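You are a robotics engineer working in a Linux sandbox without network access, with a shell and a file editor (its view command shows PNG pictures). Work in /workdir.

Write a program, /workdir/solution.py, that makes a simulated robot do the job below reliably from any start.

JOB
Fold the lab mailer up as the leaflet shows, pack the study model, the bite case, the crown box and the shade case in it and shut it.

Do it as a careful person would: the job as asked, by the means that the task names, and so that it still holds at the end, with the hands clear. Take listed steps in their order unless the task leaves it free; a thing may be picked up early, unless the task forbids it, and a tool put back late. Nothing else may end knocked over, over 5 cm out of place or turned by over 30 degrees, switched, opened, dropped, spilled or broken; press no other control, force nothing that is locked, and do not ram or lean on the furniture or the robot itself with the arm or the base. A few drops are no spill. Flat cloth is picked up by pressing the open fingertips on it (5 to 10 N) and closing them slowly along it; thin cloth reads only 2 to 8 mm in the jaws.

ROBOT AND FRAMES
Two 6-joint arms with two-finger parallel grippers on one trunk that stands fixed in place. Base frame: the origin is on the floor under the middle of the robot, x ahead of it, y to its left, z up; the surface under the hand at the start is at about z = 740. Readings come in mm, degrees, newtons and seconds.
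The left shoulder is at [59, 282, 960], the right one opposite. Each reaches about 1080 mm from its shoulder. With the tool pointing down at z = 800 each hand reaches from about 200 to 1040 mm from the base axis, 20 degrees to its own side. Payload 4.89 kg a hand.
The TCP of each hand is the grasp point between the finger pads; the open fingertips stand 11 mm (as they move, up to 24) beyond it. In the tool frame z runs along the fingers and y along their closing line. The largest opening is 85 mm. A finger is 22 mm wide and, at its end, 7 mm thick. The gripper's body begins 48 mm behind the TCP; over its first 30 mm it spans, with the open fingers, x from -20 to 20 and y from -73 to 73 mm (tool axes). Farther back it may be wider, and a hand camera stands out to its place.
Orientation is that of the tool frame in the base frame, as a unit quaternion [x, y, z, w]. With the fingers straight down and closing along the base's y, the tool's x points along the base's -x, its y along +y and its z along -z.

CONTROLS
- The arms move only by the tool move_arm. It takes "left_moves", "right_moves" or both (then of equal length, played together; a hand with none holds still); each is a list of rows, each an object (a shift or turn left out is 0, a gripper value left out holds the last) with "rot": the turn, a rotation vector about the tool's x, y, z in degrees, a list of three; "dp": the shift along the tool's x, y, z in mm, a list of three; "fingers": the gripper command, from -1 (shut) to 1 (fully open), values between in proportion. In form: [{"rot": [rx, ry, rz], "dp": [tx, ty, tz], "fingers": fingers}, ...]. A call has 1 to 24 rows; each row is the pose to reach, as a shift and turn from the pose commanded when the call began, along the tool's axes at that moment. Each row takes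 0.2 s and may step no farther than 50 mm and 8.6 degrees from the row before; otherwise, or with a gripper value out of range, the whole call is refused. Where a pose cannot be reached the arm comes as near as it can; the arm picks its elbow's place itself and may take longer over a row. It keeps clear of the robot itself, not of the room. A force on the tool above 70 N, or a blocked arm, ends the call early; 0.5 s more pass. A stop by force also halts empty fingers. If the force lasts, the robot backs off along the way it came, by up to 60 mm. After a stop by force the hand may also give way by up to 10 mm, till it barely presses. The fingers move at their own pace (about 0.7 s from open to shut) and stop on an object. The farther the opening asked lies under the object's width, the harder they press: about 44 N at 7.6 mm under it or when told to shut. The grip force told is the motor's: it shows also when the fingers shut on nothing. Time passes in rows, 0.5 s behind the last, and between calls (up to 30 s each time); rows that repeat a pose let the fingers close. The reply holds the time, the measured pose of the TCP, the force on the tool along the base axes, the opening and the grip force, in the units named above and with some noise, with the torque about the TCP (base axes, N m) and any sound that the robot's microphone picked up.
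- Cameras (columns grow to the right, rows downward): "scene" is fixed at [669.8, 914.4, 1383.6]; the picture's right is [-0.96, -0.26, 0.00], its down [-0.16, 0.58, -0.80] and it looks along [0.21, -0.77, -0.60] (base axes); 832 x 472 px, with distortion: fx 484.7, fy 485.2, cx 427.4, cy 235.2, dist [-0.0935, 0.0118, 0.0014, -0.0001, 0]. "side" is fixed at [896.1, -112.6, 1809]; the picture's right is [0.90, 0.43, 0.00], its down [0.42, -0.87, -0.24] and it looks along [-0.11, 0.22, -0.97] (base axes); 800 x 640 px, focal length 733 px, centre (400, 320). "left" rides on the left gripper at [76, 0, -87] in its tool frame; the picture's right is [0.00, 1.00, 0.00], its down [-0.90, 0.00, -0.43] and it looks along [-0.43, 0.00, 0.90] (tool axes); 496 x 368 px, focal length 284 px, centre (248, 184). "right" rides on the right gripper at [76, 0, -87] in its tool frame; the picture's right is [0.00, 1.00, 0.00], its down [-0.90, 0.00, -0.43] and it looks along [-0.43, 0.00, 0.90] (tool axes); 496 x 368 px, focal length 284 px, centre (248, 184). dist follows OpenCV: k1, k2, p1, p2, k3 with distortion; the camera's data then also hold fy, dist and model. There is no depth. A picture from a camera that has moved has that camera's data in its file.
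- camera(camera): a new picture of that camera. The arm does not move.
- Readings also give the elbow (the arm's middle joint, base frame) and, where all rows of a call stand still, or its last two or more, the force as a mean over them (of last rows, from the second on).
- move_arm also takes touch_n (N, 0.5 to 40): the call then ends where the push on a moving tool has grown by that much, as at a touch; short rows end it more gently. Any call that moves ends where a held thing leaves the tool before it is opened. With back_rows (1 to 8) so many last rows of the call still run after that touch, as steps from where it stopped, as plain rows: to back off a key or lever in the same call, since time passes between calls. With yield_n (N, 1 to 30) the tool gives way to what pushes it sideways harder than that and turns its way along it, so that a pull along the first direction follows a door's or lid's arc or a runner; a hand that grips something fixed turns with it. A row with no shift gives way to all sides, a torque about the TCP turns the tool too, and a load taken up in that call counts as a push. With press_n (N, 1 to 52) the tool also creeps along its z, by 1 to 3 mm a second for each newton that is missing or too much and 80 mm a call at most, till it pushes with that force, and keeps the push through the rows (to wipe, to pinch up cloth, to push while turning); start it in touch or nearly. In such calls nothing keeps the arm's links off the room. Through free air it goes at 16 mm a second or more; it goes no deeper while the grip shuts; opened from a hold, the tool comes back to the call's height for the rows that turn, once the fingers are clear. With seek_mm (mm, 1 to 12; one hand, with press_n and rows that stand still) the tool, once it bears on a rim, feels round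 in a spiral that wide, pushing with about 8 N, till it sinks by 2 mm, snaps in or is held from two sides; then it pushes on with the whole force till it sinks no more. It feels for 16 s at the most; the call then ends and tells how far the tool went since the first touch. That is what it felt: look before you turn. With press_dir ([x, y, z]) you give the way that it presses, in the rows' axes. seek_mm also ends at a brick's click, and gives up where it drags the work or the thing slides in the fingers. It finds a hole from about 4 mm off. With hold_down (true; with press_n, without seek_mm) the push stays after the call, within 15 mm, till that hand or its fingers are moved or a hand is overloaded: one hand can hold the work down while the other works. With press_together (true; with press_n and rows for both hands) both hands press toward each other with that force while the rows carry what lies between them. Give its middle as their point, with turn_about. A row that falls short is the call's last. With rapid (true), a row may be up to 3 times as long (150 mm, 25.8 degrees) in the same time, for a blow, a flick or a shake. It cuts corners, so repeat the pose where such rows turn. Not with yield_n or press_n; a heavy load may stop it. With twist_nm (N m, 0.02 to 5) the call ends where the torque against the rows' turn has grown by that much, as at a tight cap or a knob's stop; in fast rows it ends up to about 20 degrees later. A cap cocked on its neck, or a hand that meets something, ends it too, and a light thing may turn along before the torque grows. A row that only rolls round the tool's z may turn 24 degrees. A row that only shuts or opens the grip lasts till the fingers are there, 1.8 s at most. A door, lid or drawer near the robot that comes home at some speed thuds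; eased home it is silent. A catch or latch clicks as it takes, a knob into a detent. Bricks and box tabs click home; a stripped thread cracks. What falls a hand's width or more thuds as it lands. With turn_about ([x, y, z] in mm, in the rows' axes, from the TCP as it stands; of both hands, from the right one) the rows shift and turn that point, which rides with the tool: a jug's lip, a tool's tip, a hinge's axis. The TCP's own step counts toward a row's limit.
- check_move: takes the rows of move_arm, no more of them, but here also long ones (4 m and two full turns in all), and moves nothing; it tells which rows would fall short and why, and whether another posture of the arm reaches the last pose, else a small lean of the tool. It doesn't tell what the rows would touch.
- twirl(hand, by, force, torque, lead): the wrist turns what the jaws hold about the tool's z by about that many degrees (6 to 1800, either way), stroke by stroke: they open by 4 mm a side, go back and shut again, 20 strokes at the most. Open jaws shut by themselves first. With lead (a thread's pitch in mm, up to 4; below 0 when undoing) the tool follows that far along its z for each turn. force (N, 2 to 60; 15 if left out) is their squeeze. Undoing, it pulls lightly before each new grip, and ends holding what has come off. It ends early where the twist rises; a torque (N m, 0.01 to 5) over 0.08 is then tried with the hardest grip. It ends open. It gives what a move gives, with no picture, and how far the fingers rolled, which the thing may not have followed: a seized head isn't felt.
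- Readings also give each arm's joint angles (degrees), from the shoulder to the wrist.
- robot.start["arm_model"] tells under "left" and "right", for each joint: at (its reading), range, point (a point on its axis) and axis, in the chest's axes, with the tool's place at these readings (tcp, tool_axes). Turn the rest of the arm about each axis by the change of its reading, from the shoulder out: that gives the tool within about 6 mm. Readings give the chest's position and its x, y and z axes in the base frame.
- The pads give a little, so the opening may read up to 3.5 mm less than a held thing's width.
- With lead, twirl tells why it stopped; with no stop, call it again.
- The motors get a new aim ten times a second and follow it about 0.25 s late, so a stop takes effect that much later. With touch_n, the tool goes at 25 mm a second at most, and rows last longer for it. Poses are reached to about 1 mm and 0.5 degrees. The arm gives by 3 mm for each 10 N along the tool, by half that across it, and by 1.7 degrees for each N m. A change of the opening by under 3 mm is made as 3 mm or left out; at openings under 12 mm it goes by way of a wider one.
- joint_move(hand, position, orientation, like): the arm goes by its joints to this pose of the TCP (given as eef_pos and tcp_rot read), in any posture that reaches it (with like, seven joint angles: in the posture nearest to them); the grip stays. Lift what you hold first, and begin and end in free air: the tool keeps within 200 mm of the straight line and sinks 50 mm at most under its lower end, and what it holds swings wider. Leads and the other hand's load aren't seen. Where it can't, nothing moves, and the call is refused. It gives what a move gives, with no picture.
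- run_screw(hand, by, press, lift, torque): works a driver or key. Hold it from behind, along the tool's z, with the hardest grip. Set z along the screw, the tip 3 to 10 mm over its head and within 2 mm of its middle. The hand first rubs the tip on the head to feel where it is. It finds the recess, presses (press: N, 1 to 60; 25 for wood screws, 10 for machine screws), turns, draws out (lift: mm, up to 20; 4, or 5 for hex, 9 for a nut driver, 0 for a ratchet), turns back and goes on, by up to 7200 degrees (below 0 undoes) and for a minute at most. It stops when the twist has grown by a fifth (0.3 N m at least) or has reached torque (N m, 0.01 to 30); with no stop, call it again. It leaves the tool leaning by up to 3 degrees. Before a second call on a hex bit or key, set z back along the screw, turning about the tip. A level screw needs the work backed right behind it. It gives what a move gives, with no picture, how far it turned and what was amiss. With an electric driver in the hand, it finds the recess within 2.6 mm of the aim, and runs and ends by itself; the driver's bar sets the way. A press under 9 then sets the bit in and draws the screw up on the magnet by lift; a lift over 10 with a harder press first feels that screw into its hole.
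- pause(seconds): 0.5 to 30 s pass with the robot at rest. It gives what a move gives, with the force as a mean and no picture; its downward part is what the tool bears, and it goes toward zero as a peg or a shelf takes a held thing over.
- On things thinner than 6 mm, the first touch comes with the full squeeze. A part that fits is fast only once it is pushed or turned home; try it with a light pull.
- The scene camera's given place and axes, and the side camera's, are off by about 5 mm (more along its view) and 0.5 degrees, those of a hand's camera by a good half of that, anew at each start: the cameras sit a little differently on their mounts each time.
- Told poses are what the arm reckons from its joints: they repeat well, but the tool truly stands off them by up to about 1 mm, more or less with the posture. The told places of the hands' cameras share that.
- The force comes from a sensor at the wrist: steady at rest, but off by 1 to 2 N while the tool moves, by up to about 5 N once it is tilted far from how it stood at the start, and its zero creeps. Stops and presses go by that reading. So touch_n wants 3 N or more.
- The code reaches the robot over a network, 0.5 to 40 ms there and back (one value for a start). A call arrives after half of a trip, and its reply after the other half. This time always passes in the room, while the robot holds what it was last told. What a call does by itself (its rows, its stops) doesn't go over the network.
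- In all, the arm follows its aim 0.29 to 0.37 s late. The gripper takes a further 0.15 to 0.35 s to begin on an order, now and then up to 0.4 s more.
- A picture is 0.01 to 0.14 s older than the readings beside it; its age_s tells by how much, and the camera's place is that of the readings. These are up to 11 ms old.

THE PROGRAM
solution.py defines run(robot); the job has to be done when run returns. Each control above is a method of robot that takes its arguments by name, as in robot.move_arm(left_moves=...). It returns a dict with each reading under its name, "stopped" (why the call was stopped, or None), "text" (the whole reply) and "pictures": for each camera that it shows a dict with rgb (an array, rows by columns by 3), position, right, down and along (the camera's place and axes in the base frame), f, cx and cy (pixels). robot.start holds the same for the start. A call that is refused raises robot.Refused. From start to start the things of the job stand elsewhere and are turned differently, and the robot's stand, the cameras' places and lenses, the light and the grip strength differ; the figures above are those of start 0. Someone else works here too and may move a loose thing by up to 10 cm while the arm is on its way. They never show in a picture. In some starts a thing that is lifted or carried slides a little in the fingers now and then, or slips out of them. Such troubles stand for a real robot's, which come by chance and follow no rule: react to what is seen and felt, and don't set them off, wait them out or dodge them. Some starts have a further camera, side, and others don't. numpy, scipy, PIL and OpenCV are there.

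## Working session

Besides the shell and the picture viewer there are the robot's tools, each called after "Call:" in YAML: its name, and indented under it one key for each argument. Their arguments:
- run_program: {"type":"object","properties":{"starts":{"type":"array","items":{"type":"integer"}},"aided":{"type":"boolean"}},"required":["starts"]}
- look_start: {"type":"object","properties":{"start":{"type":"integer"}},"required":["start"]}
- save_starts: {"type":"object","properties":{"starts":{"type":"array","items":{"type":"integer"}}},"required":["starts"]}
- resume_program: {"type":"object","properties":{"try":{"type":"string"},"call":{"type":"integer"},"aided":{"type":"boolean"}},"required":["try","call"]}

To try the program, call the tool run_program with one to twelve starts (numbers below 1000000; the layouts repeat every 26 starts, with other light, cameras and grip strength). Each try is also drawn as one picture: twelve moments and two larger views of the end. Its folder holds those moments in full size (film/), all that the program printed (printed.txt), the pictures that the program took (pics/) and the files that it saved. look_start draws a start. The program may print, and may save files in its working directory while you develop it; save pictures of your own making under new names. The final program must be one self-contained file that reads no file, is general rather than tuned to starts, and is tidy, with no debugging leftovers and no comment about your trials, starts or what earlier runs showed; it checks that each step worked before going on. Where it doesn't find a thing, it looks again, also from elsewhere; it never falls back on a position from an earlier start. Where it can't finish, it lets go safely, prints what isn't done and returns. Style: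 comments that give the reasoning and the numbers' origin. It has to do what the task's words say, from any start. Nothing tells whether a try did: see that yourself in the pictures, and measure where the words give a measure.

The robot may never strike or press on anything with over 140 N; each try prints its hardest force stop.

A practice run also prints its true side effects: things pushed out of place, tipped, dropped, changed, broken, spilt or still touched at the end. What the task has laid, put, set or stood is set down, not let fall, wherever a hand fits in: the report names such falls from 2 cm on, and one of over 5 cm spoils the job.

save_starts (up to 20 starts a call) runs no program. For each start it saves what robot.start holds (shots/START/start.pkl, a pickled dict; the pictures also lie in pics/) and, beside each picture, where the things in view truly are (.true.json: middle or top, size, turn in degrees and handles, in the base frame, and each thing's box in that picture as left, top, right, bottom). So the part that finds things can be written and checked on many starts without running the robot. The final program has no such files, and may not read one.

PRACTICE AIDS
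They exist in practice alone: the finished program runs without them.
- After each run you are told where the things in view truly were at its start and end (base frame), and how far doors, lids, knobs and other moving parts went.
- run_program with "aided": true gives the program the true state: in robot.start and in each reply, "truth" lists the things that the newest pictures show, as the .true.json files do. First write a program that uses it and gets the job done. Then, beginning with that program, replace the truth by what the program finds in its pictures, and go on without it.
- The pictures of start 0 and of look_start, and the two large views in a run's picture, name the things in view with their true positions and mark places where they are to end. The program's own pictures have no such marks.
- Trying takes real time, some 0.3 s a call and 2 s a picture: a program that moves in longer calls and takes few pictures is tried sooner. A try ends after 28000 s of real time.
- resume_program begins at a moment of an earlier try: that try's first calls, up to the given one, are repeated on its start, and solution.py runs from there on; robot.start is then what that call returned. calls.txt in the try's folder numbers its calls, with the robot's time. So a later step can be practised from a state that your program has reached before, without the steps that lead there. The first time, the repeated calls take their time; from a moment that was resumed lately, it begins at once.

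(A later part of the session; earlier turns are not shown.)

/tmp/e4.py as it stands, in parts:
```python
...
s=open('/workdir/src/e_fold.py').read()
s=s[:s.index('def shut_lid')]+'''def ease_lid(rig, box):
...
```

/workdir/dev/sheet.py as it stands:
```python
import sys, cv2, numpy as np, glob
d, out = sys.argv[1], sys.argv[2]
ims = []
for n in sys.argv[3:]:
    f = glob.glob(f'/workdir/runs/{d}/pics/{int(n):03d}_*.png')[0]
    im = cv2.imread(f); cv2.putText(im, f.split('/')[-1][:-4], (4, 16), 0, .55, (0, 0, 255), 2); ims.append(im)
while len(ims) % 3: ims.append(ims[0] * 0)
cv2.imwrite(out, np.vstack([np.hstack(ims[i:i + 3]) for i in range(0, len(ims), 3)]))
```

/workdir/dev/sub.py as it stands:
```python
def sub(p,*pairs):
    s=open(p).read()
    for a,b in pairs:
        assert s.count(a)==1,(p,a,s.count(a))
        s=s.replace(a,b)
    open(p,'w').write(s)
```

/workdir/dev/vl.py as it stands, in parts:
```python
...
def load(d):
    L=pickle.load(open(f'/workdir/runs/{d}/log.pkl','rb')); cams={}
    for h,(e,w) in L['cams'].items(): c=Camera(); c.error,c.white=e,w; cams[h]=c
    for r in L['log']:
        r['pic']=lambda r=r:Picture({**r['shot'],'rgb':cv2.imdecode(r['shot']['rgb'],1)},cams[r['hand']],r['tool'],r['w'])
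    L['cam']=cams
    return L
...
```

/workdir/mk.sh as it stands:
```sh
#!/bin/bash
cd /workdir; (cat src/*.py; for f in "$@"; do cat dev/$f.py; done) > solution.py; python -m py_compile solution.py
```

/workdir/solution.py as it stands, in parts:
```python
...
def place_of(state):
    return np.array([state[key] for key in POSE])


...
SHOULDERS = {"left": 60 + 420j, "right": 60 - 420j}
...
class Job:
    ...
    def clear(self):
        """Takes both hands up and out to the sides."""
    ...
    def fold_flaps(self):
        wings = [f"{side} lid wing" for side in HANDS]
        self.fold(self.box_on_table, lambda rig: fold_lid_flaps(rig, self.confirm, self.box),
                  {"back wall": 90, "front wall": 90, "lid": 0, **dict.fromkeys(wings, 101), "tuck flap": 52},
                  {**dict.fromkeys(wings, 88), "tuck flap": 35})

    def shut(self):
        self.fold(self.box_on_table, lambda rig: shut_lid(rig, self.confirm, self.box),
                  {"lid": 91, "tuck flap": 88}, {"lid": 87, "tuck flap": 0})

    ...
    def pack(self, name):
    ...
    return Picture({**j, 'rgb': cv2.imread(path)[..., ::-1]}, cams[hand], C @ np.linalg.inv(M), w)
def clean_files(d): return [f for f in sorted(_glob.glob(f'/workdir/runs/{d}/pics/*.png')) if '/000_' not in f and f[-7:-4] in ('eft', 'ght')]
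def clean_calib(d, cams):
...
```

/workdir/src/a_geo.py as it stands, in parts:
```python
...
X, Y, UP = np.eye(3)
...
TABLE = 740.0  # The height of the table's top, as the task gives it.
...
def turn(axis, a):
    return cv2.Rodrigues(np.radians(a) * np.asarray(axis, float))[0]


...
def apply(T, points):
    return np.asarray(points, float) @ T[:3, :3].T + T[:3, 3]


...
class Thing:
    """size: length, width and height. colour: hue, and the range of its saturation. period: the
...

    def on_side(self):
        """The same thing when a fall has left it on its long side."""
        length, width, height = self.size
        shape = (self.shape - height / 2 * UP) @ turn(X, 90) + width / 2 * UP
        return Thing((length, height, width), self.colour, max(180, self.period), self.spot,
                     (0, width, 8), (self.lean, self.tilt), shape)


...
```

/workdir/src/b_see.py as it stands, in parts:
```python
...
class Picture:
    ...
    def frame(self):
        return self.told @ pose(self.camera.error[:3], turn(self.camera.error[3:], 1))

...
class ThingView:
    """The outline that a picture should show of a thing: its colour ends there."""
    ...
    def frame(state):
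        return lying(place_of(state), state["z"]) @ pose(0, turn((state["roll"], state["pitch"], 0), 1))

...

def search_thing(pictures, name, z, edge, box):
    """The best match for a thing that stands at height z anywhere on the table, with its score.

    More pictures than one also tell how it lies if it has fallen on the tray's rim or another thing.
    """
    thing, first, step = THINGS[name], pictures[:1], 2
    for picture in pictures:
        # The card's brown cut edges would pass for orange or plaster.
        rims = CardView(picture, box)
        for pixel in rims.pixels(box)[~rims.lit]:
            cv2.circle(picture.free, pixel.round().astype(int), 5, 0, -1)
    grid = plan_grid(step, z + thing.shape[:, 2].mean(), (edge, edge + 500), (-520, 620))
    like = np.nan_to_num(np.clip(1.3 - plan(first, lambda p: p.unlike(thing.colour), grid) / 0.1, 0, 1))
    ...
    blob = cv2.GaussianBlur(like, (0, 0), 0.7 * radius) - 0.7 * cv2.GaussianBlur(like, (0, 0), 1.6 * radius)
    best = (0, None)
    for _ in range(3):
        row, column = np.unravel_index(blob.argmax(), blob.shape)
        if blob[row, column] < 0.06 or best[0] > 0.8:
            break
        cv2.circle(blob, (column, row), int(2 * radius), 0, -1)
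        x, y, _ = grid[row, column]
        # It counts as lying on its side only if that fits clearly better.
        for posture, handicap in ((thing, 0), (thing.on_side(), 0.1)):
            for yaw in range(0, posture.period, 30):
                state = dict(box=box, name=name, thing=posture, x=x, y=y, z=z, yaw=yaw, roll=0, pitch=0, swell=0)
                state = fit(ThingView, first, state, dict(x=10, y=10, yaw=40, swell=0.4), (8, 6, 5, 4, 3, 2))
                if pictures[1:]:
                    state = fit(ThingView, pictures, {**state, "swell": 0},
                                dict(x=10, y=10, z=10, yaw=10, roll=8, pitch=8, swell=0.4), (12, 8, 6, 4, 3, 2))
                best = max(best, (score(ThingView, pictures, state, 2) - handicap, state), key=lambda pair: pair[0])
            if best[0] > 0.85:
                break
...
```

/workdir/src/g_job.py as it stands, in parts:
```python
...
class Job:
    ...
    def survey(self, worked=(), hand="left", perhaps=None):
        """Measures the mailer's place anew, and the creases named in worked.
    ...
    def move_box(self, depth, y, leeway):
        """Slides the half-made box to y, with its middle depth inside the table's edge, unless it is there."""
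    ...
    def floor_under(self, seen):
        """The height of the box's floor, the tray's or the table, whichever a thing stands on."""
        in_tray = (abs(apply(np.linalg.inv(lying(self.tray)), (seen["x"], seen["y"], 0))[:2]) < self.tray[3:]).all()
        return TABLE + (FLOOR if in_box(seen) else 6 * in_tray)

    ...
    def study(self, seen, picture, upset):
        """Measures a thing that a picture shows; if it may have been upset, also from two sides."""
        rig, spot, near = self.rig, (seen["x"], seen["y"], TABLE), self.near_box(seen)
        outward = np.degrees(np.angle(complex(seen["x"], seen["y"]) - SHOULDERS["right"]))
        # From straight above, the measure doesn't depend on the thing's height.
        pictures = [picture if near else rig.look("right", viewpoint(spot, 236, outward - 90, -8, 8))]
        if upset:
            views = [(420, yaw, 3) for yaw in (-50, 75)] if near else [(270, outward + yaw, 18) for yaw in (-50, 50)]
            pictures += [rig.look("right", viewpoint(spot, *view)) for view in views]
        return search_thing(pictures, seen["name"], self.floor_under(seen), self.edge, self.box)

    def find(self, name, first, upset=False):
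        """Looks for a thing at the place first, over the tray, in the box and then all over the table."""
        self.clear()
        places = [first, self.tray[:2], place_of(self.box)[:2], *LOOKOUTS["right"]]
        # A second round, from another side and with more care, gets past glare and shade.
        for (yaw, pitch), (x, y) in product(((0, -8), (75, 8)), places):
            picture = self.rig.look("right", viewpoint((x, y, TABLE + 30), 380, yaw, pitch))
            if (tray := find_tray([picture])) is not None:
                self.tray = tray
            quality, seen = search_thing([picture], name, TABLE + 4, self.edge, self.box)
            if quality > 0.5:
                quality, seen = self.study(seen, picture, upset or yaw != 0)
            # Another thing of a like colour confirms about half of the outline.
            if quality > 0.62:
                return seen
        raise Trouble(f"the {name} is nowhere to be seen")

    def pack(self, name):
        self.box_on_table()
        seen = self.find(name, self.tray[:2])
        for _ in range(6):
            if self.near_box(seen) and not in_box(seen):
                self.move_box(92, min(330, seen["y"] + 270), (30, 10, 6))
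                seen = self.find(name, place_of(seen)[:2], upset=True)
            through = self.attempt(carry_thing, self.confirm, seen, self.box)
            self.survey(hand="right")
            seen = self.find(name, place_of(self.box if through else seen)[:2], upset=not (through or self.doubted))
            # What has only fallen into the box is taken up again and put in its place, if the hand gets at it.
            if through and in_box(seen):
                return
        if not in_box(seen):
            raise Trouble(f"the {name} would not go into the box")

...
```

Call:
resume_program:
  try: "059_start169"
  call: 248
  aided: true

```text
start 169: the program ran to its end; ended at 752 s after 139 calls; force stops 0; side effects: none; picture: runs/060_start169/film.png
truly, at the start (base frame, mm): lab mailer middle [779.0, 148.0, 741.0], turned -132.0 degrees; study model middle [909.0, -206.0, 759.0], turned 130.0 degrees; lab mailer inside top [782.0, 146.0, 743.0], turned -132.0 degrees; bite case middle [854.0, -140.0, 758.0], turned 130.0 degrees; crown box middle [850.0, -259.0, 756.0], turned 130.0 degrees; shade case middle [796.0, -189.0, 755.0], turned 130.0 degrees; lab mailer front wall middle [714.0, 206.0, 741.0], turned to 0.0 degrees (shut 90.0, open 0.0); lab mailer right front ear middle [635.0, 116.0, 741.0], turned to -0.0 degrees (shut 90.0, open 0.0); yellow job tray middle [856.0, -196.0, 745.0], turned 130.0 degrees; lab mailer left front ear middle [795.0, 295.0, 741.0], turned to -0.0 degrees (shut 90.0, open 0.0); lab mailer right outer wall middle [693.0, 52.0, 741.0], turned to -0.0 degrees (shut 90.0, open 0.0); lab mailer right wall top middle [670.0, 27.0, 741.0], turned to -0.0 degrees (shut 90.0, open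 0.0); lab mailer left outer wall middle [865.0, 244.0, 741.0], turned to -0.0 degrees (shut 90.0, open 0.0); lab mailer right inner wall middle [648.0, 2.0, 741.0], turned to 0.0 degrees (shut 90.0, open 0.0); lab mailer left wall top middle [888.0, 270.0, 741.0], turned to 0.0 degrees (shut 90.0, open 0.0); lab mailer back wall middle [844.0, 90.0, 741.0], turned to -0.0 degrees (shut 90.0, open 0.0)
truly, at the end (base frame, mm): lab mailer middle [710.0, 296.0, 741.0], turned -90.0 degrees; study model middle [730.0, 332.0, 756.0], turned 91.0 degrees; lab mailer inside top [714.0, 296.0, 743.0], turned -90.0 degrees; bite case middle [700.0, 24.0, 768.0], turned -89.0 degrees; crown box middle [850.0, -259.0, 756.0], turned 130.0 degrees; shade case middle [796.0, -189.0, 755.0], turned 130.0 degrees; lab mailer left lid wing middle [767.0, 406.0, 858.0], turned to 0.0 degrees (shut 90.0, open 0.0); lab mailer left wall top middle [710.0, 391.0, 803.0], turned to 86.4 degrees (shut 90.0, open 0.0); lab mailer left front ear middle [678.0, 391.0, 771.0], turned to 89.5 degrees (shut 90.0, open 0.0); lab mailer left outer wall middle [710.0, 395.0, 772.0], turned to 89.6 degrees (shut 90.0, open 0.0); lab mailer right lid wing middle [767.0, 187.0, 858.0], turned to 0.0 degrees (shut 90.0, open 0.0); lab mailer left inner wall middle [710.0, 388.0, 773.0], turned to 92.9 degrees (shut 90.0, open 0.0); lab mailer tuck flap middle [766.0, 296.0, 939.0], turned to 1.1 degrees (shut 90.0, open 0.0); lab mailer left back ear middle [742.0, 391.0, 771.0], turned to 89.5 degrees (shut 90.0, open 0.0); lab mailer lid middle [767.0, 296.0, 857.0], turned to 0.6 degrees (shut 90.0, open 0.0); lab mailer right wall top middle [710.0, 201.0, 803.0], turned to 85.4 degrees (shut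 90.0, open 0.0)
truly, parts that move: lab mailer front wall turns from 90 (shut) to 0 (open) degrees: 0 at the start, -1 to 139.8 on the way, 90.1 at the end; lab mailer right front ear turns from 90 (shut) to 0 (open) degrees: -0 at the start, -10.2 to 160.3 on the way, 89.5 at the end; lab mailer left front ear turns from 90 (shut) to 0 (open) degrees: -0 at the start, -10.2 to 159.5 on the way, 89.5 at the end; lab mailer right outer wall turns from 90 (shut) to 0 (open) degrees: -0 at the start, -0 to 90.5 on the way, 89.6 at the end; lab mailer right wall top turns from 90 (shut) to 0 (open) degrees: -0 at the start, -0 to 99.2 on the way, 85.4 at the end; lab mailer left outer wall turns from 90 (shut) to 0 (open) degrees: -0 at the start, -0 to 91.4 on the way, 89.6 at the end; lab mailer right inner wall turns from 90 (shut) to 0 (open) degrees: 0 at the start, 0 to 108 on the way, 93.9 at the end; lab mailer left wall top turns from 90 (shut) to 0 (open) degrees: 0 at the start, 0 to 91.4 on the way, 86.4 at the end
Looking again: TEST drop at [145.8 -23.7 111.4].
Traceback (most recent call last):
  File "solution.py", line 1784, in run
    job.pack(name)
    ~~~~~~~~^^^^^^
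  File "solution.py", line 1625, in pack
    seen = self.find(name, place_of(seen)[:2], upset=True)
  File "solution.py", line 1723, in find
    n = len(LOG); seen = _find(s, name, first, upset); t = tplace(name); F = ThingView.frame(seen)
                         ~~~~~^^^^^^^^^^^^^^^^^^^^^^^
  File "solution.py", line 1617, in find
    raise Trouble(f"the {name} is nowhere to be seen")
<run_path>.Trouble: the bite case is nowhere to be seen
```

```bash
cd /workdir && python - <<'E'
exec(open('dev/sub.py').read())
sub('src/a_geo.py',
('''    def on_side(self):
        """The same thing when a fall has left it on its long side."""
        length, width, height = self.size
        shape = (self.shape - height / 2 * UP) @ turn(X, 90) + width / 2 * UP
        return Thing((length, height, width), self.colour, max(180, self.period), self.spot,
                     (0, width, 8), (self.lean, self.tilt), shape)
''','''    def fallen(self, a):
        """The same thing when a fall has left it on its long side (a = 0) or on its end (a = 90)."""
        R = turn(UP, a) @ turn(X, 90)
        size = abs(self.size @ R)
        shape = (self.shape - self.size[2] / 2 * UP) @ R + size[2] / 2 * UP
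        return Thing(size, self.colour, max(180, self.period), self.spot,
                     (0, size[2], max(8, size[2] - 35)), (self.lean, self.tilt), shape)
'''))
sub('src/b_see.py',
('def search_thing(pictures, name, z, edge, box):','def search_thing(pictures, name, z, edge, box, upset):'),
('''    More pictures than one also tell how it lies if it has fallen on the tray's rim or another thing.
''','''    With upset, it may also lie on its side or end. More pictures than one tell its height and slant,
    should it have fallen on the tray's rim or on another thing.
'''),
('''        # It counts as lying on its side only if that fits clearly better.
        for posture, handicap in ((thing, 0), (thing.on_side(), 0.1)):
''','''        # It counts as fallen only if that fits clearly better.
        for posture, handicap in [(thing, 0)] + [(thing.fallen(a), 0.1) for a in (0, 90) if upset]:
'''))
sub('src/g_job.py',
('self.floor_under(seen), self.edge, self.box)','self.floor_under(seen), self.edge, self.box, upset)'),
('''        # A second round, from another side and with more care, gets past glare and shade.
        for (yaw, pitch), (x, y) in product(((0, -8), (75, 8)), places):
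''','''        # A second round, from another side, gets past glare and shade, and always allows for a fall.
        for (yaw, pitch, upset), (x, y) in product(((0, -8, upset), (75, 8, True)), places):
'''),
('TABLE + 4, self.edge, self.box)','TABLE + 4, self.edge, self.box, upset)'),
('self.study(seen, picture, upset or yaw != 0)','self.study(seen, picture, upset)'))
E
grep '^\*' runs/060_start169/trace.txt | grep -v hardest | grep -v survey | cut -c1-220
cat > /tmp/c.py <<'E'
exec(open('/workdir/dev/vl.py').read())
np.set_printoptions(precision=1)
L=load(sys.argv[1]); log=[r for r in L['log'] if r['tag'] in('find','study') and r['name'] and int(sys.argv[2])<=r['n']<=int(sys.argv[3])]
i=0
def show(rs,z):
    t=time.time(); r=rs[0]; q,s=search_thing([x['pic']() for x in rs],r['name'],z,L['edge'],r['box'],True); T=r['truth'][r['name']]
    print([x['n'] for x in rs],r['name'][:5],round(q,2),*([apply(ThingView.frame(s),(0,0,s['thing'].size[2]/2))-T['centre'],np.array(s['thing'].size),np.array([s['roll'],s['pitch']])] if s else []),'true',np.array(T['centre']),T['tilt'],f'{time.time()-t:.1f}s')
while i<len(log):
    j=i+1
    while j<len(log) and log[j]['tag']=='study': j+=1
    show([log[i]],TABLE+4)
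    if j-i>=3: show(log[j-3:j],TABLE+2)
    i=j
E
python /tmp/c.py 060_start169 20 110
```

```text
* [12] find x4 bite case [760.  -75.5 106.7] 740.361435727312 box [250.3  48.9] (56, 44, 24) rp [ 1.  -0.4] err [-0.8  0.5  0.4] 0 tilt 0
* [16] confirm pick q=0.90
* [34] find x3 bite case [701.1  25.8  -2.4] 757.2796200049431 box [149.2 -10.2] (56, 44, 24) rp [9.7 1.1] err [ 1.2 -0.2  1.1] 87 tilt 90
* [38] confirm drag_box q=0.86
[30] bite  0.78 [ 0.3 -0.8  4. ] [44. 24. 56.] [0 0] true [700.  24. 768.] 90 0.3s
[30, 32, 34] bite  0.84 [-0.4  0.1  0.4] [44. 24. 56.] [-0.7  0.3] true [700.  24. 768.] 90 0.8s
[51] bite  0.82 [-0.9 -0.3  4. ] [44. 24. 56.] [0 0] true [700.  24. 768.] 90 0.3s
[53, 55, 57] bite  0.86 [-0.4 -0.   0.5] [44. 24. 56.] [-0. -1.] true [700.  24. 768.] 90 1.0s
[59] bite  0.53 [ -0.5   9.7 -12. ] [56 44 24] [0 0] true [700.  24. 768.] 90 0.3s
[61, 63, 65] bite  0.86 [-0.5 -0.1  0.3] [44. 24. 56.] [-0.1 -1.6] true [700.  24. 768.] 90 1.0s
[67] bite  0.78 [-3.3  1.   4. ] [44. 24. 56.] [0 0] true [700.  24. 768.] 90 0.3s
[69, 71, 73] bite  0.86 [-0.3 -0.1 -0.1] [44. 24. 56.] [-0.8  0.1] true [700.  24. 768.] 90 1.0s
[75] bite  0.8 [ 0.7 -1.9  4. ] [44. 24. 56.] [0 0] true [700.  24. 768.] 90 0.3s
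[77, 79, 81] bite  0.86 [-0.5  0.   0.2] [44. 24. 56.] [-0.   0.3] true [700.  24. 768.] 90 1.0s
[83] bite  0.82 [-1.3 -0.1  4. ] [44. 24. 56.] [0 0] true [700.  24. 768.] 90 0.3s
[85, 87, 89] bite  0.87 [-0.5 -0.1  0.3] [44. 24. 56.] [ 0.2 -1.5] true [700.  24. 768.] 90 1.0s
[91] bite  0.72 [-0.3 -1.   4. ] [44. 24. 56.] [0 0] true [700.  24. 768.] 90 0.3s
[93] bite  0 true [700.  24. 768.] 90 0.1s
[95] bite  0 true [700.  24. 768.] 90 0.1s
[97] bite  0.77 [-0.6 -2.1  4. ] [44. 24. 56.] [0 0] true [700.  24. 768.] 90 0.3s
[99, 101, 103] bite  0.86 [-0.3 -0.1  0.2] [44. 24. 56.] [-0.2  0.3] true [700.  24. 768.] 90 1.0s
[105] bite  0 true [700.  24. 768.] 90 0.0s
[107] bite  0 true [700.  24. 768.] 90 0.1s
[109] bite  0.92 [ -0.6  16.4 -12. ] [56 44 24] [0 0] true [700.  24. 768.] 90 0.1s
```

```bash
cd /workdir && ./mk.sh dbg cl r6; cat >> solution.py <<'E'
RUN, FIRST_UPSET = '059_start169', True
DROPS = {'bite case': [('x', 150)], 'crown box': [('d', 150), ('x', 130), ('x', 50)], 'shade case': [('d', 110), ('x', 130), ('x', 10)]}
E
sed -i 's/^        job.clear()\n    except Exception: traceback/XX/' solution.py; python - <<'E'
s=open('/workdir/solution.py').read()
a="            job.pack(name)\n        job.clear()"
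assert s.count(a)==1
open('/workdir/solution.py','w').write(s.replace(a,"            job.pack(name)\n        job.fold_flaps(); job.shut(); job.clear()"))
s=open('/workdir/dev/r6.py').read()
open('/workdir/dev/r6.py','w').write(s.replace(a,"            job.pack(name)\n        job.fold_flaps(); job.shut(); job.clear()"))
E
```

```text
(no output)
```

Call:
resume_program:
  try: "059_start169"
  call: 248
  aided: true

```text
start 169: the program ran to its end; ended at 868 s after 227 calls; force stops 0; side effects: none; picture: runs/061_start169/film.png
truly, at the start (base frame, mm): lab mailer middle [779.0, 148.0, 741.0], turned -132.0 degrees; study model middle [909.0, -206.0, 759.0], turned 130.0 degrees; lab mailer inside top [782.0, 146.0, 743.0], turned -132.0 degrees; bite case middle [854.0, -140.0, 758.0], turned 130.0 degrees; crown box middle [850.0, -259.0, 756.0], turned 130.0 degrees; shade case middle [796.0, -189.0, 755.0], turned 130.0 degrees; lab mailer front wall middle [714.0, 206.0, 741.0], turned to 0.0 degrees (shut 90.0, open 0.0); lab mailer right front ear middle [635.0, 116.0, 741.0], turned to -0.0 degrees (shut 90.0, open 0.0); yellow job tray middle [856.0, -196.0, 745.0], turned 130.0 degrees; lab mailer left front ear middle [795.0, 295.0, 741.0], turned to -0.0 degrees (shut 90.0, open 0.0); lab mailer right outer wall middle [693.0, 52.0, 741.0], turned to -0.0 degrees (shut 90.0, open 0.0); lab mailer right wall top middle [670.0, 27.0, 741.0], turned to -0.0 degrees (shut 90.0, open 0.0); lab mailer left outer wall middle [865.0, 244.0, 741.0], turned to -0.0 degrees (shut 90.0, open 0.0); lab mailer right inner wall middle [648.0, 2.0, 741.0], turned to 0.0 degrees (shut 90.0, open 0.0); lab mailer left wall top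 middle [888.0, 270.0, 741.0], turned to 0.0 degrees (shut 90.0, open 0.0); lab mailer back wall middle [844.0, 90.0, 741.0], turned to -0.0 degrees (shut 90.0, open 0.0)
truly, at the end (base frame, mm): lab mailer middle [710.0, 300.0, 741.0], turned -90.0 degrees; study model middle [730.0, 338.0, 756.0], turned 91.0 degrees; lab mailer inside top [714.0, 300.0, 743.0], turned -90.0 degrees; bite case middle [694.0, 32.0, 768.0], turned 171.0 degrees; crown box middle [850.0, -259.0, 756.0], turned 130.0 degrees; shade case middle [796.0, -189.0, 755.0], turned 130.0 degrees; lab mailer right lid wing middle [768.0, 191.0, 858.0], turned to 0.0 degrees (shut 90.0, open 0.0); lab mailer left lid wing middle [767.0, 410.0, 858.0], turned to 0.0 degrees (shut 90.0, open 0.0); lab mailer right wall top middle [711.0, 205.0, 803.0], turned to 85.4 degrees (shut 90.0, open 0.0); lab mailer left wall top middle [710.0, 395.0, 803.0], turned to 86.4 degrees (shut 90.0, open 0.0); lab mailer right outer wall middle [711.0, 202.0, 772.0], turned to 89.6 degrees (shut 90.0, open 0.0); lab mailer right front ear middle [679.0, 205.0, 771.0], turned to 89.5 degrees (shut 90.0, open 0.0); lab mailer right inner wall middle [711.0, 209.0, 773.0], turned to 93.9 degrees (shut 90.0, open 0.0); lab mailer right back ear middle [742.0, 205.0, 771.0], turned to 89.5 degrees (shut 90.0, open 0.0); lab mailer left front ear middle [678.0, 395.0, 771.0], turned to 89.5 degrees (shut 90.0, open 0.0); lab mailer left outer wall middle [710.0, 399.0, 772.0], turned to 89.6 degrees (shut 90.0, open 0.0)
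truly, parts that move: lab mailer front wall turns from 90 (shut) to 0 (open) degrees: 0 at the start, 0 to 90 on the way, 90 at the end; lab mailer right front ear turns from 90 (shut) to 0 (open) degrees: -0 at the start, -0 to 89.5 on the way, 89.5 at the end; lab mailer left front ear turns from 90 (shut) to 0 (open) degrees: -0 at the start, -0 to 89.5 on the way, 89.5 at the end; lab mailer right outer wall turns from 90 (shut) to 0 (open) degrees: -0 at the start, -0 to 89.6 on the way, 89.6 at the end; lab mailer right wall top turns from 90 (shut) to 0 (open) degrees: -0 at the start, -0 to 85.4 on the way, 85.4 at the end; lab mailer left outer wall turns from 90 (shut) to 0 (open) degrees: -0 at the start, -0 to 89.6 on the way, 89.6 at the end; lab mailer right inner wall turns from 90 (shut) to 0 (open) degrees: 0 at the start, 0 to 93.9 on the way, 93.9 at the end; lab mailer left wall top turns from 90 (shut) to 0 (open) degrees: 0 at the start, 0 to 86.5 on the way, 86.4 at the end
Looking again: TEST drop at [145.8 -23.7 111.4].
Looking again: a pose is out of the arm's reach.
Looking again: a pose is out of the arm's reach.
Looking again: a pose is out of the arm's reach.
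Looking again: a pose is out of the arm's reach.
Looking again: a pose is out of the arm's reach.
Traceback (most recent call last):
  File "solution.py", line 1786, in run
    job.pack(name)
    ~~~~~~~~^^^^^^
  File "solution.py", line 1635, in pack
    raise Trouble(f"the {name} would not go into the box")
<run_path>.Trouble: the bite case would not go into the box
```

```bash
cd /workdir && grep '^\*' runs/061_start169/trace.txt | grep -v hardest | grep -v 'survey\|confirm' | cut -c1-220
```

```text
* [12] find x4 bite case [760.  -75.6 106.5] 739.9277195865294 box [250.4  49.4] (56, 44, 24) rp [ 1.1 -0.4] err [-0.8  0.4 -0.1] -1 tilt 0
* [34] find x3 bite case [699.4  30.3  82.6] 767.4012236893875 box [144.5 -11.6] (56, 44, 24) rp [-72.6  -0.4] err [-2.   0.7  3. ] 1 tilt 90
* [57] find x4 bite case [689.6  31.5  80.9] 739.8648508642303 box [268.7 -21. ] [44. 24. 56.] rp [-0.4 -0. ] err [-0.6  0.5 -0.1] -1 tilt 90
* [69] carry_thing:1368 ['right hand out of reach, approached as far as the arm can: row 4 (row 4: joint 3 at its end (1 is at the shoulder); short by 18.0 mm and 0.0 degrees)']
* [91] find x4 bite case [690.5  32.1  81.3] 739.970889076944 box [267.2 -18.6] [44. 24. 56.] rp [ 0.1 -0.1] err [-0.4  0.1 -0. ] 87 tilt 90
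* [103] carry_thing:1368 ['right hand out of reach, approached as far as the arm can: row 4 (row 4: joint 3 at its end (1 is at the shoulder); short by 20.0 mm and 0.0 degrees)']
* [125] find x4 bite case [692.2  32.1  80.9] 739.7144968410395 box [267.1 -17. ] [44. 24. 56.] rp [-0.1  0.1] err [ 0.1  0.1 -0.3] 89 tilt 90
* [137] carry_thing:1368 ['right hand out of reach, approached as far as the arm can: row 4 (row 4: joint 3 at its end (1 is at the shoulder); short by 16.0 mm and 0.0 degrees)']
* [159] find x4 bite case [692.9  32.5  80.2] 739.611512266164 box [266.4 -15.5] [44. 24. 56.] rp [ 0.1 -0.6] err [-0.2  0.2 -0.4] 0 tilt 90
* [171] carry_thing:1368 ['right hand out of reach, approached as far as the arm can: row 4 (row 4: joint 3 at its end (1 is at the shoulder); short by 21.0 mm and 0.0 degrees)']
* [193] find x4 bite case [692.3  32.9  80.7] 739.6699188434253 box [266.  -16.5] [44. 24. 56.] rp [-0.  -0.9] err [-0.8  0.5 -0.3] 9 tilt 90
* [205] carry_thing:1368 ['right hand out of reach, approached as far as the arm can: row 4 (row 4: joint 3 at its end (1 is at the shoulder); short by 16.0 mm and 0.0 degrees)']
* [227] find x4 bite case [693.7  31.9  80. ] 739.8940739667617 box [267.1 -15.1] [44. 24. 56.] rp [-0.1  0.1] err [-0.3  0.  -0.1] 89 tilt 90
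```

```bash
cd /workdir && python - <<'E'
exec(open('dev/sub.py').read())
sub('src/g_job.py',
('''                self.move_box(92, min(330, seen["y"] + 270), (30, 10, 6))
''','''                # The box makes way, but no farther than the right wrist reaches over it (890 mm).
                farthest = SHOULDERS["right"].imag + np.sqrt(890 ** 2 - (self.edge + 10 - SHOULDERS["right"].real) ** 2)
                self.move_box(50, min(farthest, seen["y"] + 270), (10, 10, 6))
'''))
E
./mk.sh dbg cl r6; cat >> solution.py <<'E'
RUN, FIRST_UPSET = '059_start169', True
DROPS = {'bite case': [('x', 150)], 'crown box': [('d', 150), ('x', 130), ('x', 50)], 'shade case': [('d', 110), ('x', 130), ('x', 10)]}
E
```

```text
(no output)
```

Call:
resume_program:
  try: "059_start169"
  call: 248
  aided: true

```text
start 169: the program ran to its end; ended at 1273 s after 448 calls; force stops 0; side effects: lp crown was dropped, not set down; crown box was let fall 7 cm into its place; picture: runs/062_start169/film.png
truly, at the start (base frame, mm): lab mailer middle [779.0, 148.0, 741.0], turned -132.0 degrees; study model middle [909.0, -206.0, 759.0], turned 130.0 degrees; lab mailer inside top [782.0, 146.0, 743.0], turned -132.0 degrees; bite case middle [854.0, -140.0, 758.0], turned 130.0 degrees; crown box middle [850.0, -259.0, 756.0], turned 130.0 degrees; shade case middle [796.0, -189.0, 755.0], turned 130.0 degrees; lab mailer front wall middle [714.0, 206.0, 741.0], turned to 0.0 degrees (shut 90.0, open 0.0); lab mailer right front ear middle [635.0, 116.0, 741.0], turned to -0.0 degrees (shut 90.0, open 0.0); yellow job tray middle [856.0, -196.0, 745.0], turned 130.0 degrees; lab mailer left front ear middle [795.0, 295.0, 741.0], turned to -0.0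 degrees (shut 90.0, open 0.0); lab mailer right outer wall middle [693.0, 52.0, 741.0], turned to -0.0 degrees (shut 90.0, open 0.0); lab mailer right wall top middle [670.0, 27.0, 741.0], turned to -0.0 degrees (shut 90.0, open 0.0); lab mailer left outer wall middle [865.0, 244.0, 741.0], turned to -0.0 degrees (shut 90.0, open 0.0); lab mailer right inner wall middle [648.0, 2.0, 741.0], turned to 0.0 degrees (shut 90.0, open 0.0); lab mailer left wall top middle [888.0, 270.0, 741.0], turned to 0.0 degrees (shut 90.0, open 0.0); lab mailer back wall middle [844.0, 90.0, 741.0], turned to -0.0 degrees (shut 90.0, open 0.0)
truly, at the end (base frame, mm): lab mailer middle [716.0, 175.0, 741.0], turned -90.0 degrees; study model middle [737.0, 210.0, 756.0], turned 91.0 degrees; lab mailer inside top [720.0, 175.0, 743.0], turned -90.0 degrees; bite case middle [741.0, 134.0, 755.0], turned 90.0 degrees; crown box middle [680.0, 138.0, 761.0], turned -67.0 degrees; shade case middle [692.0, 205.0, 756.0], turned -90.0 degrees; lab mailer right wall top middle [716.0, 79.0, 803.0], turned to 85.4 degrees (shut 90.0, open 0.0); lab mailer left wall top middle [717.0, 270.0, 803.0], turned to 86.3 degrees (shut 90.0, open 0.0); lab mailer right outer wall middle [716.0, 76.0, 772.0], turned to 89.6 degrees (shut 90.0, open 0.0); lab mailer left outer wall middle [717.0, 273.0, 772.0], turned to 89.6 degrees (shut 90.0, open 0.0); lab mailer right inner wall middle [716.0, 83.0, 773.0], turned to 93.9 degrees (shut 90.0, open 0.0); lab mailer left inner wall middle [717.0, 266.0, 773.0], turned to 93.0 degrees (shut 90.0, open 0.0); lab mailer left lid wing middle [717.0, 258.0, 778.0], turned to 99.3 degrees (shut 90.0, open 0.0); lab mailer right lid wing middle [716.0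, 93.0, 778.0], turned to 103.3 degrees (shut 90.0, open 0.0); lab mailer lid middle [717.0, 175.0, 800.0], turned to 91.2 degrees (shut 90.0, open 0.0); lab mailer front wall middle [659.0, 175.0, 772.0], turned to 89.2 degrees (shut 90.0, open 0.0)
truly, parts that move: lab mailer front wall turns from 90 (shut) to 0 (open) degrees: 0 at the start, 0 to 90 on the way, 89.2 at the end; lab mailer right front ear turns from 90 (shut) to 0 (open) degrees: -0 at the start, -0 to 89.7 on the way, 89.5 at the end; lab mailer left front ear turns from 90 (shut) to 0 (open) degrees: -0 at the start, -0 to 89.5 on the way, 89.5 at the end; lab mailer right outer wall turns from 90 (shut) to 0 (open) degrees: -0 at the start, -0 to 90.1 on the way, 89.6 at the end; lab mailer right wall top turns from 90 (shut) to 0 (open) degrees: -0 at the start, -0 to 85.4 on the way, 85.4 at the end; lab mailer left outer wall turns from 90 (shut) to 0 (open) degrees: -0 at the start, -0 to 89.6 on the way, 89.6 at the end; lab mailer right inner wall turns from 90 (shut) to 0 (open) degrees: 0 at the start, 0 to 93.9 on the way, 93.9 at the end; lab mailer left wall top turns from 90 (shut) to 0 (open) degrees: 0 at the start, 0 to 86.5 on the way, 86.3 at the end
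Looking again: TEST drop at [145.8 -23.7 111.4].
Looking again: the arm stopped in row 1 (right hand): the held thing left the tool; the commanded pose is now the measured one.
Looking again: TEST drop at [338.7  76.4  76. ].
Looking again: TEST drop at [116.7 -19.3 113. ].
Looking again: TEST drop at [ 29.2 -17.6 111. ].
Looking again: the hand has no room at the crown box.
Looking again: the hand has no room at the crown box.
Looking again: the hand has no room at the crown box.
Looking again: TEST drop at [294.3  40.7  71.9].
Looking again: TEST drop at [116.7 -19.8 106.9].
Looking again: the arm stopped in row 3 (right hand): the held thing left the tool; the commanded pose is now the measured one.
```

```bash
cd /workdir && grep '^\*' runs/062_start169/trace.txt | grep -v hardest | grep -v 'survey\|confirm' | cut -c1-220
```

```text
* [12] find x4 bite case [760.  -75.6 106.3] 740.1228898105306 box [250.3  48.9] (56, 44, 24) rp [ 1.3 -0.2] err [-0.7  0.4  0.1] -1 tilt 0
* [34] find x3 bite case [684.2  31.9  96.9] 741.1170558110028 box [142.9 -27. ] (56, 44, 24) rp [-0.7  1.8] err [0.  0.2 1.1] -1 tilt 0
* [55] find x3 bite case [684.1  32.1  96.9] 739.9119790489203 box [231.4  14.6] (56, 44, 24) rp [-1.8 -0.8] err [-0.2 -0.1 -0.1] -1 tilt 0
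* [64] carry_thing:1362 ['stopped in row 1 (right hand): the held thing left the tool; the commanded pose is now the measured one']
* [76] find x3 bite case [702.9  23.   45. ] 741.6315207285826 box [240.1  32.6] (56, 44, 24) rp [ 0.7 -0.5] err [-1.1 -0.2  1.6] 0 tilt 0
* [83] find x3 bite case [702.3  23.2  44.9] 741.9327845275003 box [239.9  32.1] (56, 44, 24) rp [2.2 0.4] err [-1.3 -0.1  1.9] 0 tilt 0
* [107] find x1 bite case [696.6 224.6  89.4] 742.8 box [38.4 26.3] (56, 44, 24) rp [0 0] err [ 0.6 -0.4 -0.2] -2 tilt 0
* [126] find x2 crown box [ 849.2 -259.    39.4] 746.0 box [433.3 136.6] (36, 36, 20) rp [0 0] err [-0.8  0.   0. ] -1 tilt 0
* [150] find x4 crown box [ 789.2 -157.3  156.5] 749.9005423957431 box [332.   76.9] [36. 20. 36.] rp [  1.  -14.7] err [-1.5  0.2  1.3] -1 tilt 90
* [172] find x3 crown box [669.   13.4  16.8] 739.8726502876726 box [161.7 -43.3] (36, 36, 20) rp [3.8 1.1] err [-0.6  0.9 -0.2] 0 tilt 0
* [195] find x4 crown box [669.3  12.1  15.6] 739.6273604916831 box [250.5  -0.6] (36, 36, 20) rp [-2.   0.2] err [-0.8  0.5 -0.4] -1 tilt 0
* [217] find x3 crown box [631.4 227.3 116.7] 745.265366127611 box [ 35.3 -40.2] [36. 20. 36.] rp [ 6.1 -6.1] err [-1.1 -0.5  2.1] 1 tilt 90
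* [228] find x3 crown box [630.9 227.4 117.8] 747.1030784175139 box [ 35.2 -40.5] [36. 20. 36.] rp [ 5.3 -6.6] err [-1.6 -0.6  3.9] 2 tilt 90
* [239] find x3 crown box [630.8 227.4 117.5] 747.3356712701459 box [ 35.1 -40.5] [36. 20. 36.] rp [ 5.2 -6.9] err [-1.7 -0.8  4.1] 2 tilt 90
* [250] find x3 crown box [630.7 227.4 117.9] 747.0737439590133 box [ 35.1 -40.5] [36. 20. 36.] rp [ 5.5 -6.3] err [-1.8 -0.5  3.9] 2 tilt 90
* [269] find x2 shade case [ 793.9 -193.1  135.8] 746.0 box [367.7  80.8] (56, 26, 18) rp [0 0] err [-0.1 -0.1  0. ] 0 tilt 0
* [293] find x4 shade case [ 755.4 -124.3  119.1] 740.5965354076177 box [298.5  43.4] (56, 26, 18) rp [5.9 0.1] err [-0.8  0.1  0.5] -1 tilt 0
* [315] find x3 shade case [761.8 -18.2 117.7] 743.2916042529077 box [192.   49.3] (56, 26, 18) rp [-4.1 -2.6] err [ 0.4  0.2 -0.7] 0 tilt 90
* [338] find x4 shade case [760.3 -17.9 118.5] 740.2946323638084 box [269.3  89.3] [56. 18. 26.] rp [ 0.5 -1.8] err [-0.4  0.8  0.3] 0 tilt 90
* [347] carry_thing:1360 ['stopped in row 3 (right hand): the held thing left the tool; the commanded pose is now the measured one']
* [361] find x4 shade case [741.9   7.9  94.2] 740.6907802080211 box [243.2  70.8] [56. 18. 26.] rp [0.3 0. ] err [-1.  -0.   0.7] -1 tilt 90
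* [386] find x1 shade case [652.4 286.3  88.5] 742.8 box [-34.7 -20. ] (56, 26, 18) rp [0 0] err [ 4.4  3.3 -4.2] -1 tilt 90
* [433] tuck_in:1225 ['stopped in row 13 (left hand): the held thing left the tool; the commanded pose is now the measured one']
```

```bash
cd /workdir && python - <<'E'
exec(open('dev/sub.py').read())
sub('src/g_job.py',
('''        seen = self.find(name, self.tray[:2])
''','''        seen, upset = self.find(name, self.tray[:2]), False
'''),
('''                seen = self.find(name, place_of(seen)[:2], upset=True)
''','''                seen = self.find(name, place_of(seen)[:2], upset=True)
'''),
('''            self.survey(hand="right")
            seen = self.find(name, place_of(self.box if through else seen)[:2], upset=not (through or self.doubted))
''','''            upset |= not (through or self.doubted)
            self.survey(hand="right")
            seen = self.find(name, place_of(self.box if through else seen)[:2], upset)
'''))
import glob
for d in ('059_start170','059_start174'):
    pics=[f.split('/')[-1] for f in sorted(glob.glob(f'runs/{d}/pics/*.png')) if '/000_' not in f]
    calls=[l.split()[0] for l in open(f'runs/{d}/calls.txt') if 'camera' in l]
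    print(d,' '.join(f'{c}{p[4]}' for c,p in zip(calls,pics)))
E
./mk.sh dbg cl r6; cat >> solution.py <<'E'
RUN, FIRST_UPSET = '059_start174', False
DROPS = {'study model': [('d', 60), ('x', 180), ('x', 150), ('x', 120)], 'bite case': [('d', 100), ('x', 120), ('x', 10)], 'crown box': [('x', 10)], 'shade case': [('x', 150), ('x', 10)]}
E
```

```text
059_start170 3l 4r 6l 8l 11r 13r 16l 17r 28l 31l 32r 41l 44l 45r 60l 63l 64r 77l 80l 81r 91l 94l 95r 110l 113l 114r 129l 132l 133r 162l 165l 166r 188l 191l 192r 202l 205r 207r 211r 215r 218r 229r 232r 235r 238l 239r 249l 252r 254r 256r 258r 262r 266r 269r 280r 283r 286l 287r 297l 300r 302r 306r 310r 313r 324r 327r 330r 332r 336r 340r 347r 350r 352r 354r 357l 358r 368l 371r 373r 375r 377r 381r 385r 388r 399r 402r 405l 406r 416l 419l 420r 439l 442l 443r 463l
059_start174 3l 4r 6l 8l 11r 13r 16l 17r 28l 31l 32r 41l 44l 45r 60l 63l 64r 77l 80l 81r 91l 94l 95r 110l 113l 114r 129l 132l 133r 161l 164l 165r 186l 189l 190r 200l 203r 205r 209r 213r 216r 227r 230r 233r 235r 239r 243r 246r 257r 260r 263r 266l 267r 277l 280r 282r 284r 286r 290r 294r 297r 308r 311r 314l 315r 325l 328r 330r 334r 338r 341r 352r 355r 358l 359r 378l 381l 382r 402l
```

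Call:
resume_program:
  try: "059_start174"
  call: 200
  aided: true

```text
start 174: the program ran to its end; ended at 686 s after 167 calls; force stops 0; side effects: lp model broken; lp model was dropped, not set down; picture: runs/063_start174/film.png
truly, at the start (base frame, mm): lab mailer middle [761.0, 223.0, 741.0], turned -64.0 degrees; study model middle [729.0, -111.0, 759.0], turned -14.0 degrees; lab mailer inside top [764.0, 225.0, 743.0], turned -64.0 degrees; bite case middle [812.0, -133.0, 758.0], turned -14.0 degrees; crown box middle [746.0, -34.0, 756.0], turned -14.0 degrees; shade case middle [830.0, -59.0, 755.0], turned -14.0 degrees; lab mailer left front ear middle [631.0, 293.0, 741.0], turned to -0.0 degrees (shut 90.0, open 0.0); lab mailer left outer wall middle [704.0, 339.0, 741.0], turned to -0.0 degrees (shut 90.0, open 0.0); lab mailer left wall top middle [689.0, 370.0, 741.0], turned to 0.0 degrees (shut 90.0, open 0.0); lab mailer left inner wall middle [675.0, 399.0, 741.0], turned to 0.0 degrees (shut 90.0, open 0.0); lab mailer front wall middle [683.0, 185.0, 741.0], turned to 0.0 degrees (shut 90.0, open 0.0); lab mailer left back ear middle [785.0, 369.0, 741.0], turned to 0.0 degrees (shut 90.0, open 0.0); lab mailer back wall middle [839.0, 262.0, 741.0], turned to -0.0 degrees (shut 90.0, open 0.0); lab mailer right front ear middle [737.0, 78.0, 741.0], turned to -0.0 degrees (shut 90.0, open 0.0); lab mailer left lid wing middle [868.0, 398.0, 741.0], turned to 0.0 degrees (shut 90.0, open 0.0); lab mailer right outer wall middle [818.0, 107.0, 741.0], turned to -0.0 degrees (shut 90.0, open 0.0)
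truly, at the end (base frame, mm): lab mailer middle [620.0, 303.0, 741.0], turned -90.0 degrees; study model middle [-6397.0, -11358.0, -59997.0], turned -158.0 degrees; lab mailer inside top [624.0, 303.0, 743.0], turned -90.0 degrees; bite case middle [813.0, -135.0, 758.0], turned -15.0 degrees; crown box middle [748.0, -34.0, 756.0], turned -15.0 degrees; shade case middle [833.0, -62.0, 755.0], turned -15.0 degrees; lab mailer left lid wing middle [676.0, 412.0, 858.0], turned to 0.0 degrees (shut 90.0, open 0.0); locker six door middle [1056.0, -479.0, 1107.0], turned to -0.0 degrees (shut 0.0, open 88.0); lab mailer left wall top middle [620.0, 398.0, 802.0], turned to 91.7 degrees (shut 90.0, open 0.0); lab mailer left front ear middle [588.0, 398.0, 771.0], turned to 89.5 degrees (shut 90.0, open 0.0); lab mailer left outer wall middle [620.0, 401.0, 772.0], turned to 89.5 degrees (shut 90.0, open 0.0); lab mailer left inner wall middle [620.0, 394.0, 772.0], turned to 87.7 degrees (shut 90.0, open 0.0); lab mailer tuck flap middle [676.0, 303.0, 939.0], turned to 1.1 degrees (shut 90.0, open 0.0); lab mailer left back ear middle [651.0, 398.0, 771.0], turned to 89.5 degrees (shut 90.0, open 0.0); lab mailer lid middle [677.0, 303.0, 857.0], turned to 0.6 degrees (shut 90.0, open 0.0); lab mailer front wall middle [563.0, 302.0, 772.0], turned to 90.0 degrees (shut 90.0, open 0.0)
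truly, parts that move: lab mailer left front ear turns from 90 (shut) to 0 (open) degrees: -0 at the start, -11.8 to 161.1 on the way, 89.5 at the end; lab mailer left outer wall turns from 90 (shut) to 0 (open) degrees: -0 at the start, -0 to 90.9 on the way, 89.5 at the end; lab mailer left wall top turns from 90 (shut) to 0 (open) degrees: 0 at the start, 0 to 95.9 on the way, 91.7 at the end; lab mailer left inner wall turns from 90 (shut) to 0 (open) degrees: 0 at the start, 0 to 109.3 on the way, 87.7 at the end; lab mailer front wall turns from 90 (shut) to 0 (open) degrees: 0 at the start, -1.2 to 140.5 on the way, 90 at the end; lab mailer left back ear turns from 90 (shut) to 0 (open) degrees: 0 at the start, -14.6 to 161.2 on the way, 89.5 at the end; lab mailer back wall turns from 90 (shut) to 0 (open) degrees: -0 at the start, -0.3 to 141.9 on the way, 89.5 at the end; lab mailer right front ear turns from 90 (shut) to 0 (open) degrees: -0 at the start, -11.8 to 159.1 on the way, 89.5 at the end
Looking again: TEST drop at [264.4  53.7  71.4].
Looking again: the study model may have been moved.
Looking again: TEST drop at [175.  -14.  106.4].
Looking again: TEST drop at [145.8 -13.2 106.4].
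Looking again: TEST drop at [116.7 -12.3 106.4].
Traceback (most recent call last):
  File "solution.py", line 1789, in run
    job.pack(name)
    ~~~~~~~~^^^^^^
  File "solution.py", line 1633, in pack
    seen = self.find(name, place_of(self.box if through else seen)[:2], upset)
  File "solution.py", line 1728, in find
    n = len(LOG); seen = _find(s, name, first, upset); t = tplace(name); F = ThingView.frame(seen)
                         ~~~~~^^^^^^^^^^^^^^^^^^^^^^^
  File "solution.py", line 1615, in find
    quality, seen = self.study(seen, picture, upset)
                    ~~~~~~~~~~^^^^^^^^^^^^^^^^^^^^^^
  File "solution.py", line 1598, in study
    pictures = [picture if near else rig.look("right", viewpoint(spot, 236, outward - 90, -8, 8))]
                                     ~~~~~~~~^^^^^^^^^^^^^^^^^^^^^^^^^^^^^^^^^^^^^^^^^^^^^^^^^^^^
  File "solution.py", line 786, in look
    self.go({hand: (self.reachable(hand, np.linalg.inv(self.frame) @ T), 85)}, hold=2)
    ~~~~~~~^^^^^^^^^^^^^^^^^^^^^^^^^^^^^^^^^^^^^^^^^^^^^^^^^^^^^^^^^^^^^^^^^^^^^^^^^^^
  File "solution.py", line 758, in go
    return self.play({hand: path + [last[hand]] * hold for hand, path in paths.items()}, **options)
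           ~~~~~~~~~^^^^^^^^^^^^^^^^^^^^^^^^^^^^^^^^^^^^^^^^^^^^^^^^^^^^^^^^^^^^^^^^^^^^^^^^^^^^^^^
  File "solution.py", line 1773, in play
    return _play(self, paths, **o)
  File "solution.py", line 739, in play
    raise Trouble(f"the arm {why}")
<run_path>.Trouble: the arm stopped in row 11 (right hand): the arm was blocked; the commanded pose is now the measured one
```

```bash
cd /workdir && grep '^\*' runs/063_start174/trace.txt | grep -v hardest | grep -v 'survey\|confirm' | cut -c1-220
```

```text
* [8] find x2 study model [ 728.2 -110.8  -14.1] 746.0 box [287.5  66.7] (58, 52, 26) rp [0 0] err [-0.8  0.2  0. ] 0 tilt 0
* [32] find x4 study model [721.9 -92.7 -26.9] 742.9748823845539 box [269.4  60.5] (58, 52, 26) rp [ 6.  -6.2] err [-1.  -0.2 -3.2] -1 tilt 0
* [50] find x4 study model [721.7 -92.8 -27.2] 743.0526622532029 box [269.4  60.2] (58, 52, 26) rp [ 5.  -6.4] err [-1.1 -0.1 -3.1] -1 tilt 0
* [71] find x3 study model [666.7  17.2 -38.4] 736.8072892952272 box [159.4   5.6] (58, 52, 26) rp [ 5.5 -0.6] err [-0.1 -0.7 -3.3] 0 tilt 0
* [94] find x4 study model [666.6  17.9 -37.4] 735.2401874197983 box [269.5  47.7] (58, 52, 26) rp [9.6 0.8] err [-0.6 -0.9 -4.9] 1 tilt 0
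* [116] find x3 study model [601.7 146.6 263.8] 737.7858065421542 box [140.2 -16.8] (58, 52, 26) rp [7.3 8.2] err [-1.1 -0.  -2.5] -2 tilt 0
* [137] find x3 study model [601.9 145.2 265.3] 736.1396907405347 box [157.2 -19.2] (58, 52, 26) rp [7.4 2.7] err [-0.8 -0.2 -4. ] -1 tilt 0
* [146] carry_thing:1362 ['heard: crash']
```

```bash
cd /workdir && tail -14 runs/063_start174/trace.txt | sed 's/BW=.*| F/| F/' | cut -c1-250; python dev/sheet.py 063_start174 v/a.png $(ls runs/063_start174/pics | grep png | tail -6 | cut -c1-3); ls runs/063_start174/film | tail -4
```

```text
[148] t=657 clear:1405  [620. 303. -90.] | F [-0.5  0.9 -0.9] [ 1.  -0.1  0.2] w 85.1 66.9 0.1 tcp [598.8 185.4 944.6]
[149] t=658 clear:1406  [620. 303. -90.] | F [-0.1  0.7 -0.8] [ 0.5 -0.5 -0.2] w 85.1 66.9 0.0 tcp [530.5  65.4 993.5]
[150] t=660 survey:1449  [620. 303. -90.] | F [-0.2  0.2 -0.3] [-0.3 -0.3  0. ] w 85.1 84.7 0.0 tcp [ 559.1  223.9 1048.7]
* [151] survey x1 q=0.93 [620.3 302.1 -89.8] err [ 0.3 -0.9  0.2] 
[152] t=663 clear:1406  [620. 303. -90.] | F [-0.2  0.5 -0.6] [0.  0.1 0.1] w 85.1 84.7 0.1 tcp [530.9  66.1 992.9]
[153] t=665 find:1610  [620. 303. -90.] | F [-0.8  0.5 -0.3] [ 0.7 -0.4  0. ] w 85.1 84.7 0.1 tcp [ 605.7  145.1 1049.3]
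[155] t=668 find:1610  [620. 303. -90.] | F [-0.3  0.5 -0.3] [-0.2 -0.1 -0.5] w 85.1 84.7 0.0 tcp [ 781.6  -90.7 1047.7]
[157] t=671 find:1610  [620. 303. -90.] | F [-0.6  0.5 -0.8] [ 0.4 -1.  -0.4] w 85.1 84.7 0.0 tcp [ 559.8  224.8 1049.8]
[159] t=674 find:1610  [620. 303. -90.] | F [-0.1  0.3 -0.6] [ 0.4 -0.3 -1.1] w 85.1 84.7 0.0 tcp [ 762.6 -170.6 1046.6]
[161] t=677 find:1610  [620. 303. -90.] | F [-0.5  0.2 -0.7] [-0.3 -0.1  0.2] w 85.1 84.7 0.1 tcp [ 683.7   40.4 1048.6]
[163] t=679 find:1610  [620. 303. -90.] | F [-0.4  0.4 -0.4] [-0.1 -1.1 -0.1] w 85.1 84.7 0.0 tcp [ 777.6  -52.1 1048.8]
[165] t=681 find:1610  [620. 303. -90.] | F [-0.3  0.5 -0.6] [ 0.5 -0.1  0.1] w 85.1 84.7 0.0 tcp [ 858.4 -332.7 1048.5]
* [167] study:1598 ['the right wrist leant on something, up to 61 N', 'hardest press of base, trunk or arm so far: 53 N', 'stopped in row 11 (right hand): the arm was blocked; the commanded pose is now the measured one']
[167] t=686 study:1598 touch [620. 303. -90.] | F [-0.1  0.4 -0.3] [ 0.7 -1.4  0.1] w 85.1 84.7 0.0 tcp [ 934.3 -388.9  914. ]
08_344s.png
09_429s.png
10_567s.png
11_686s.png
```

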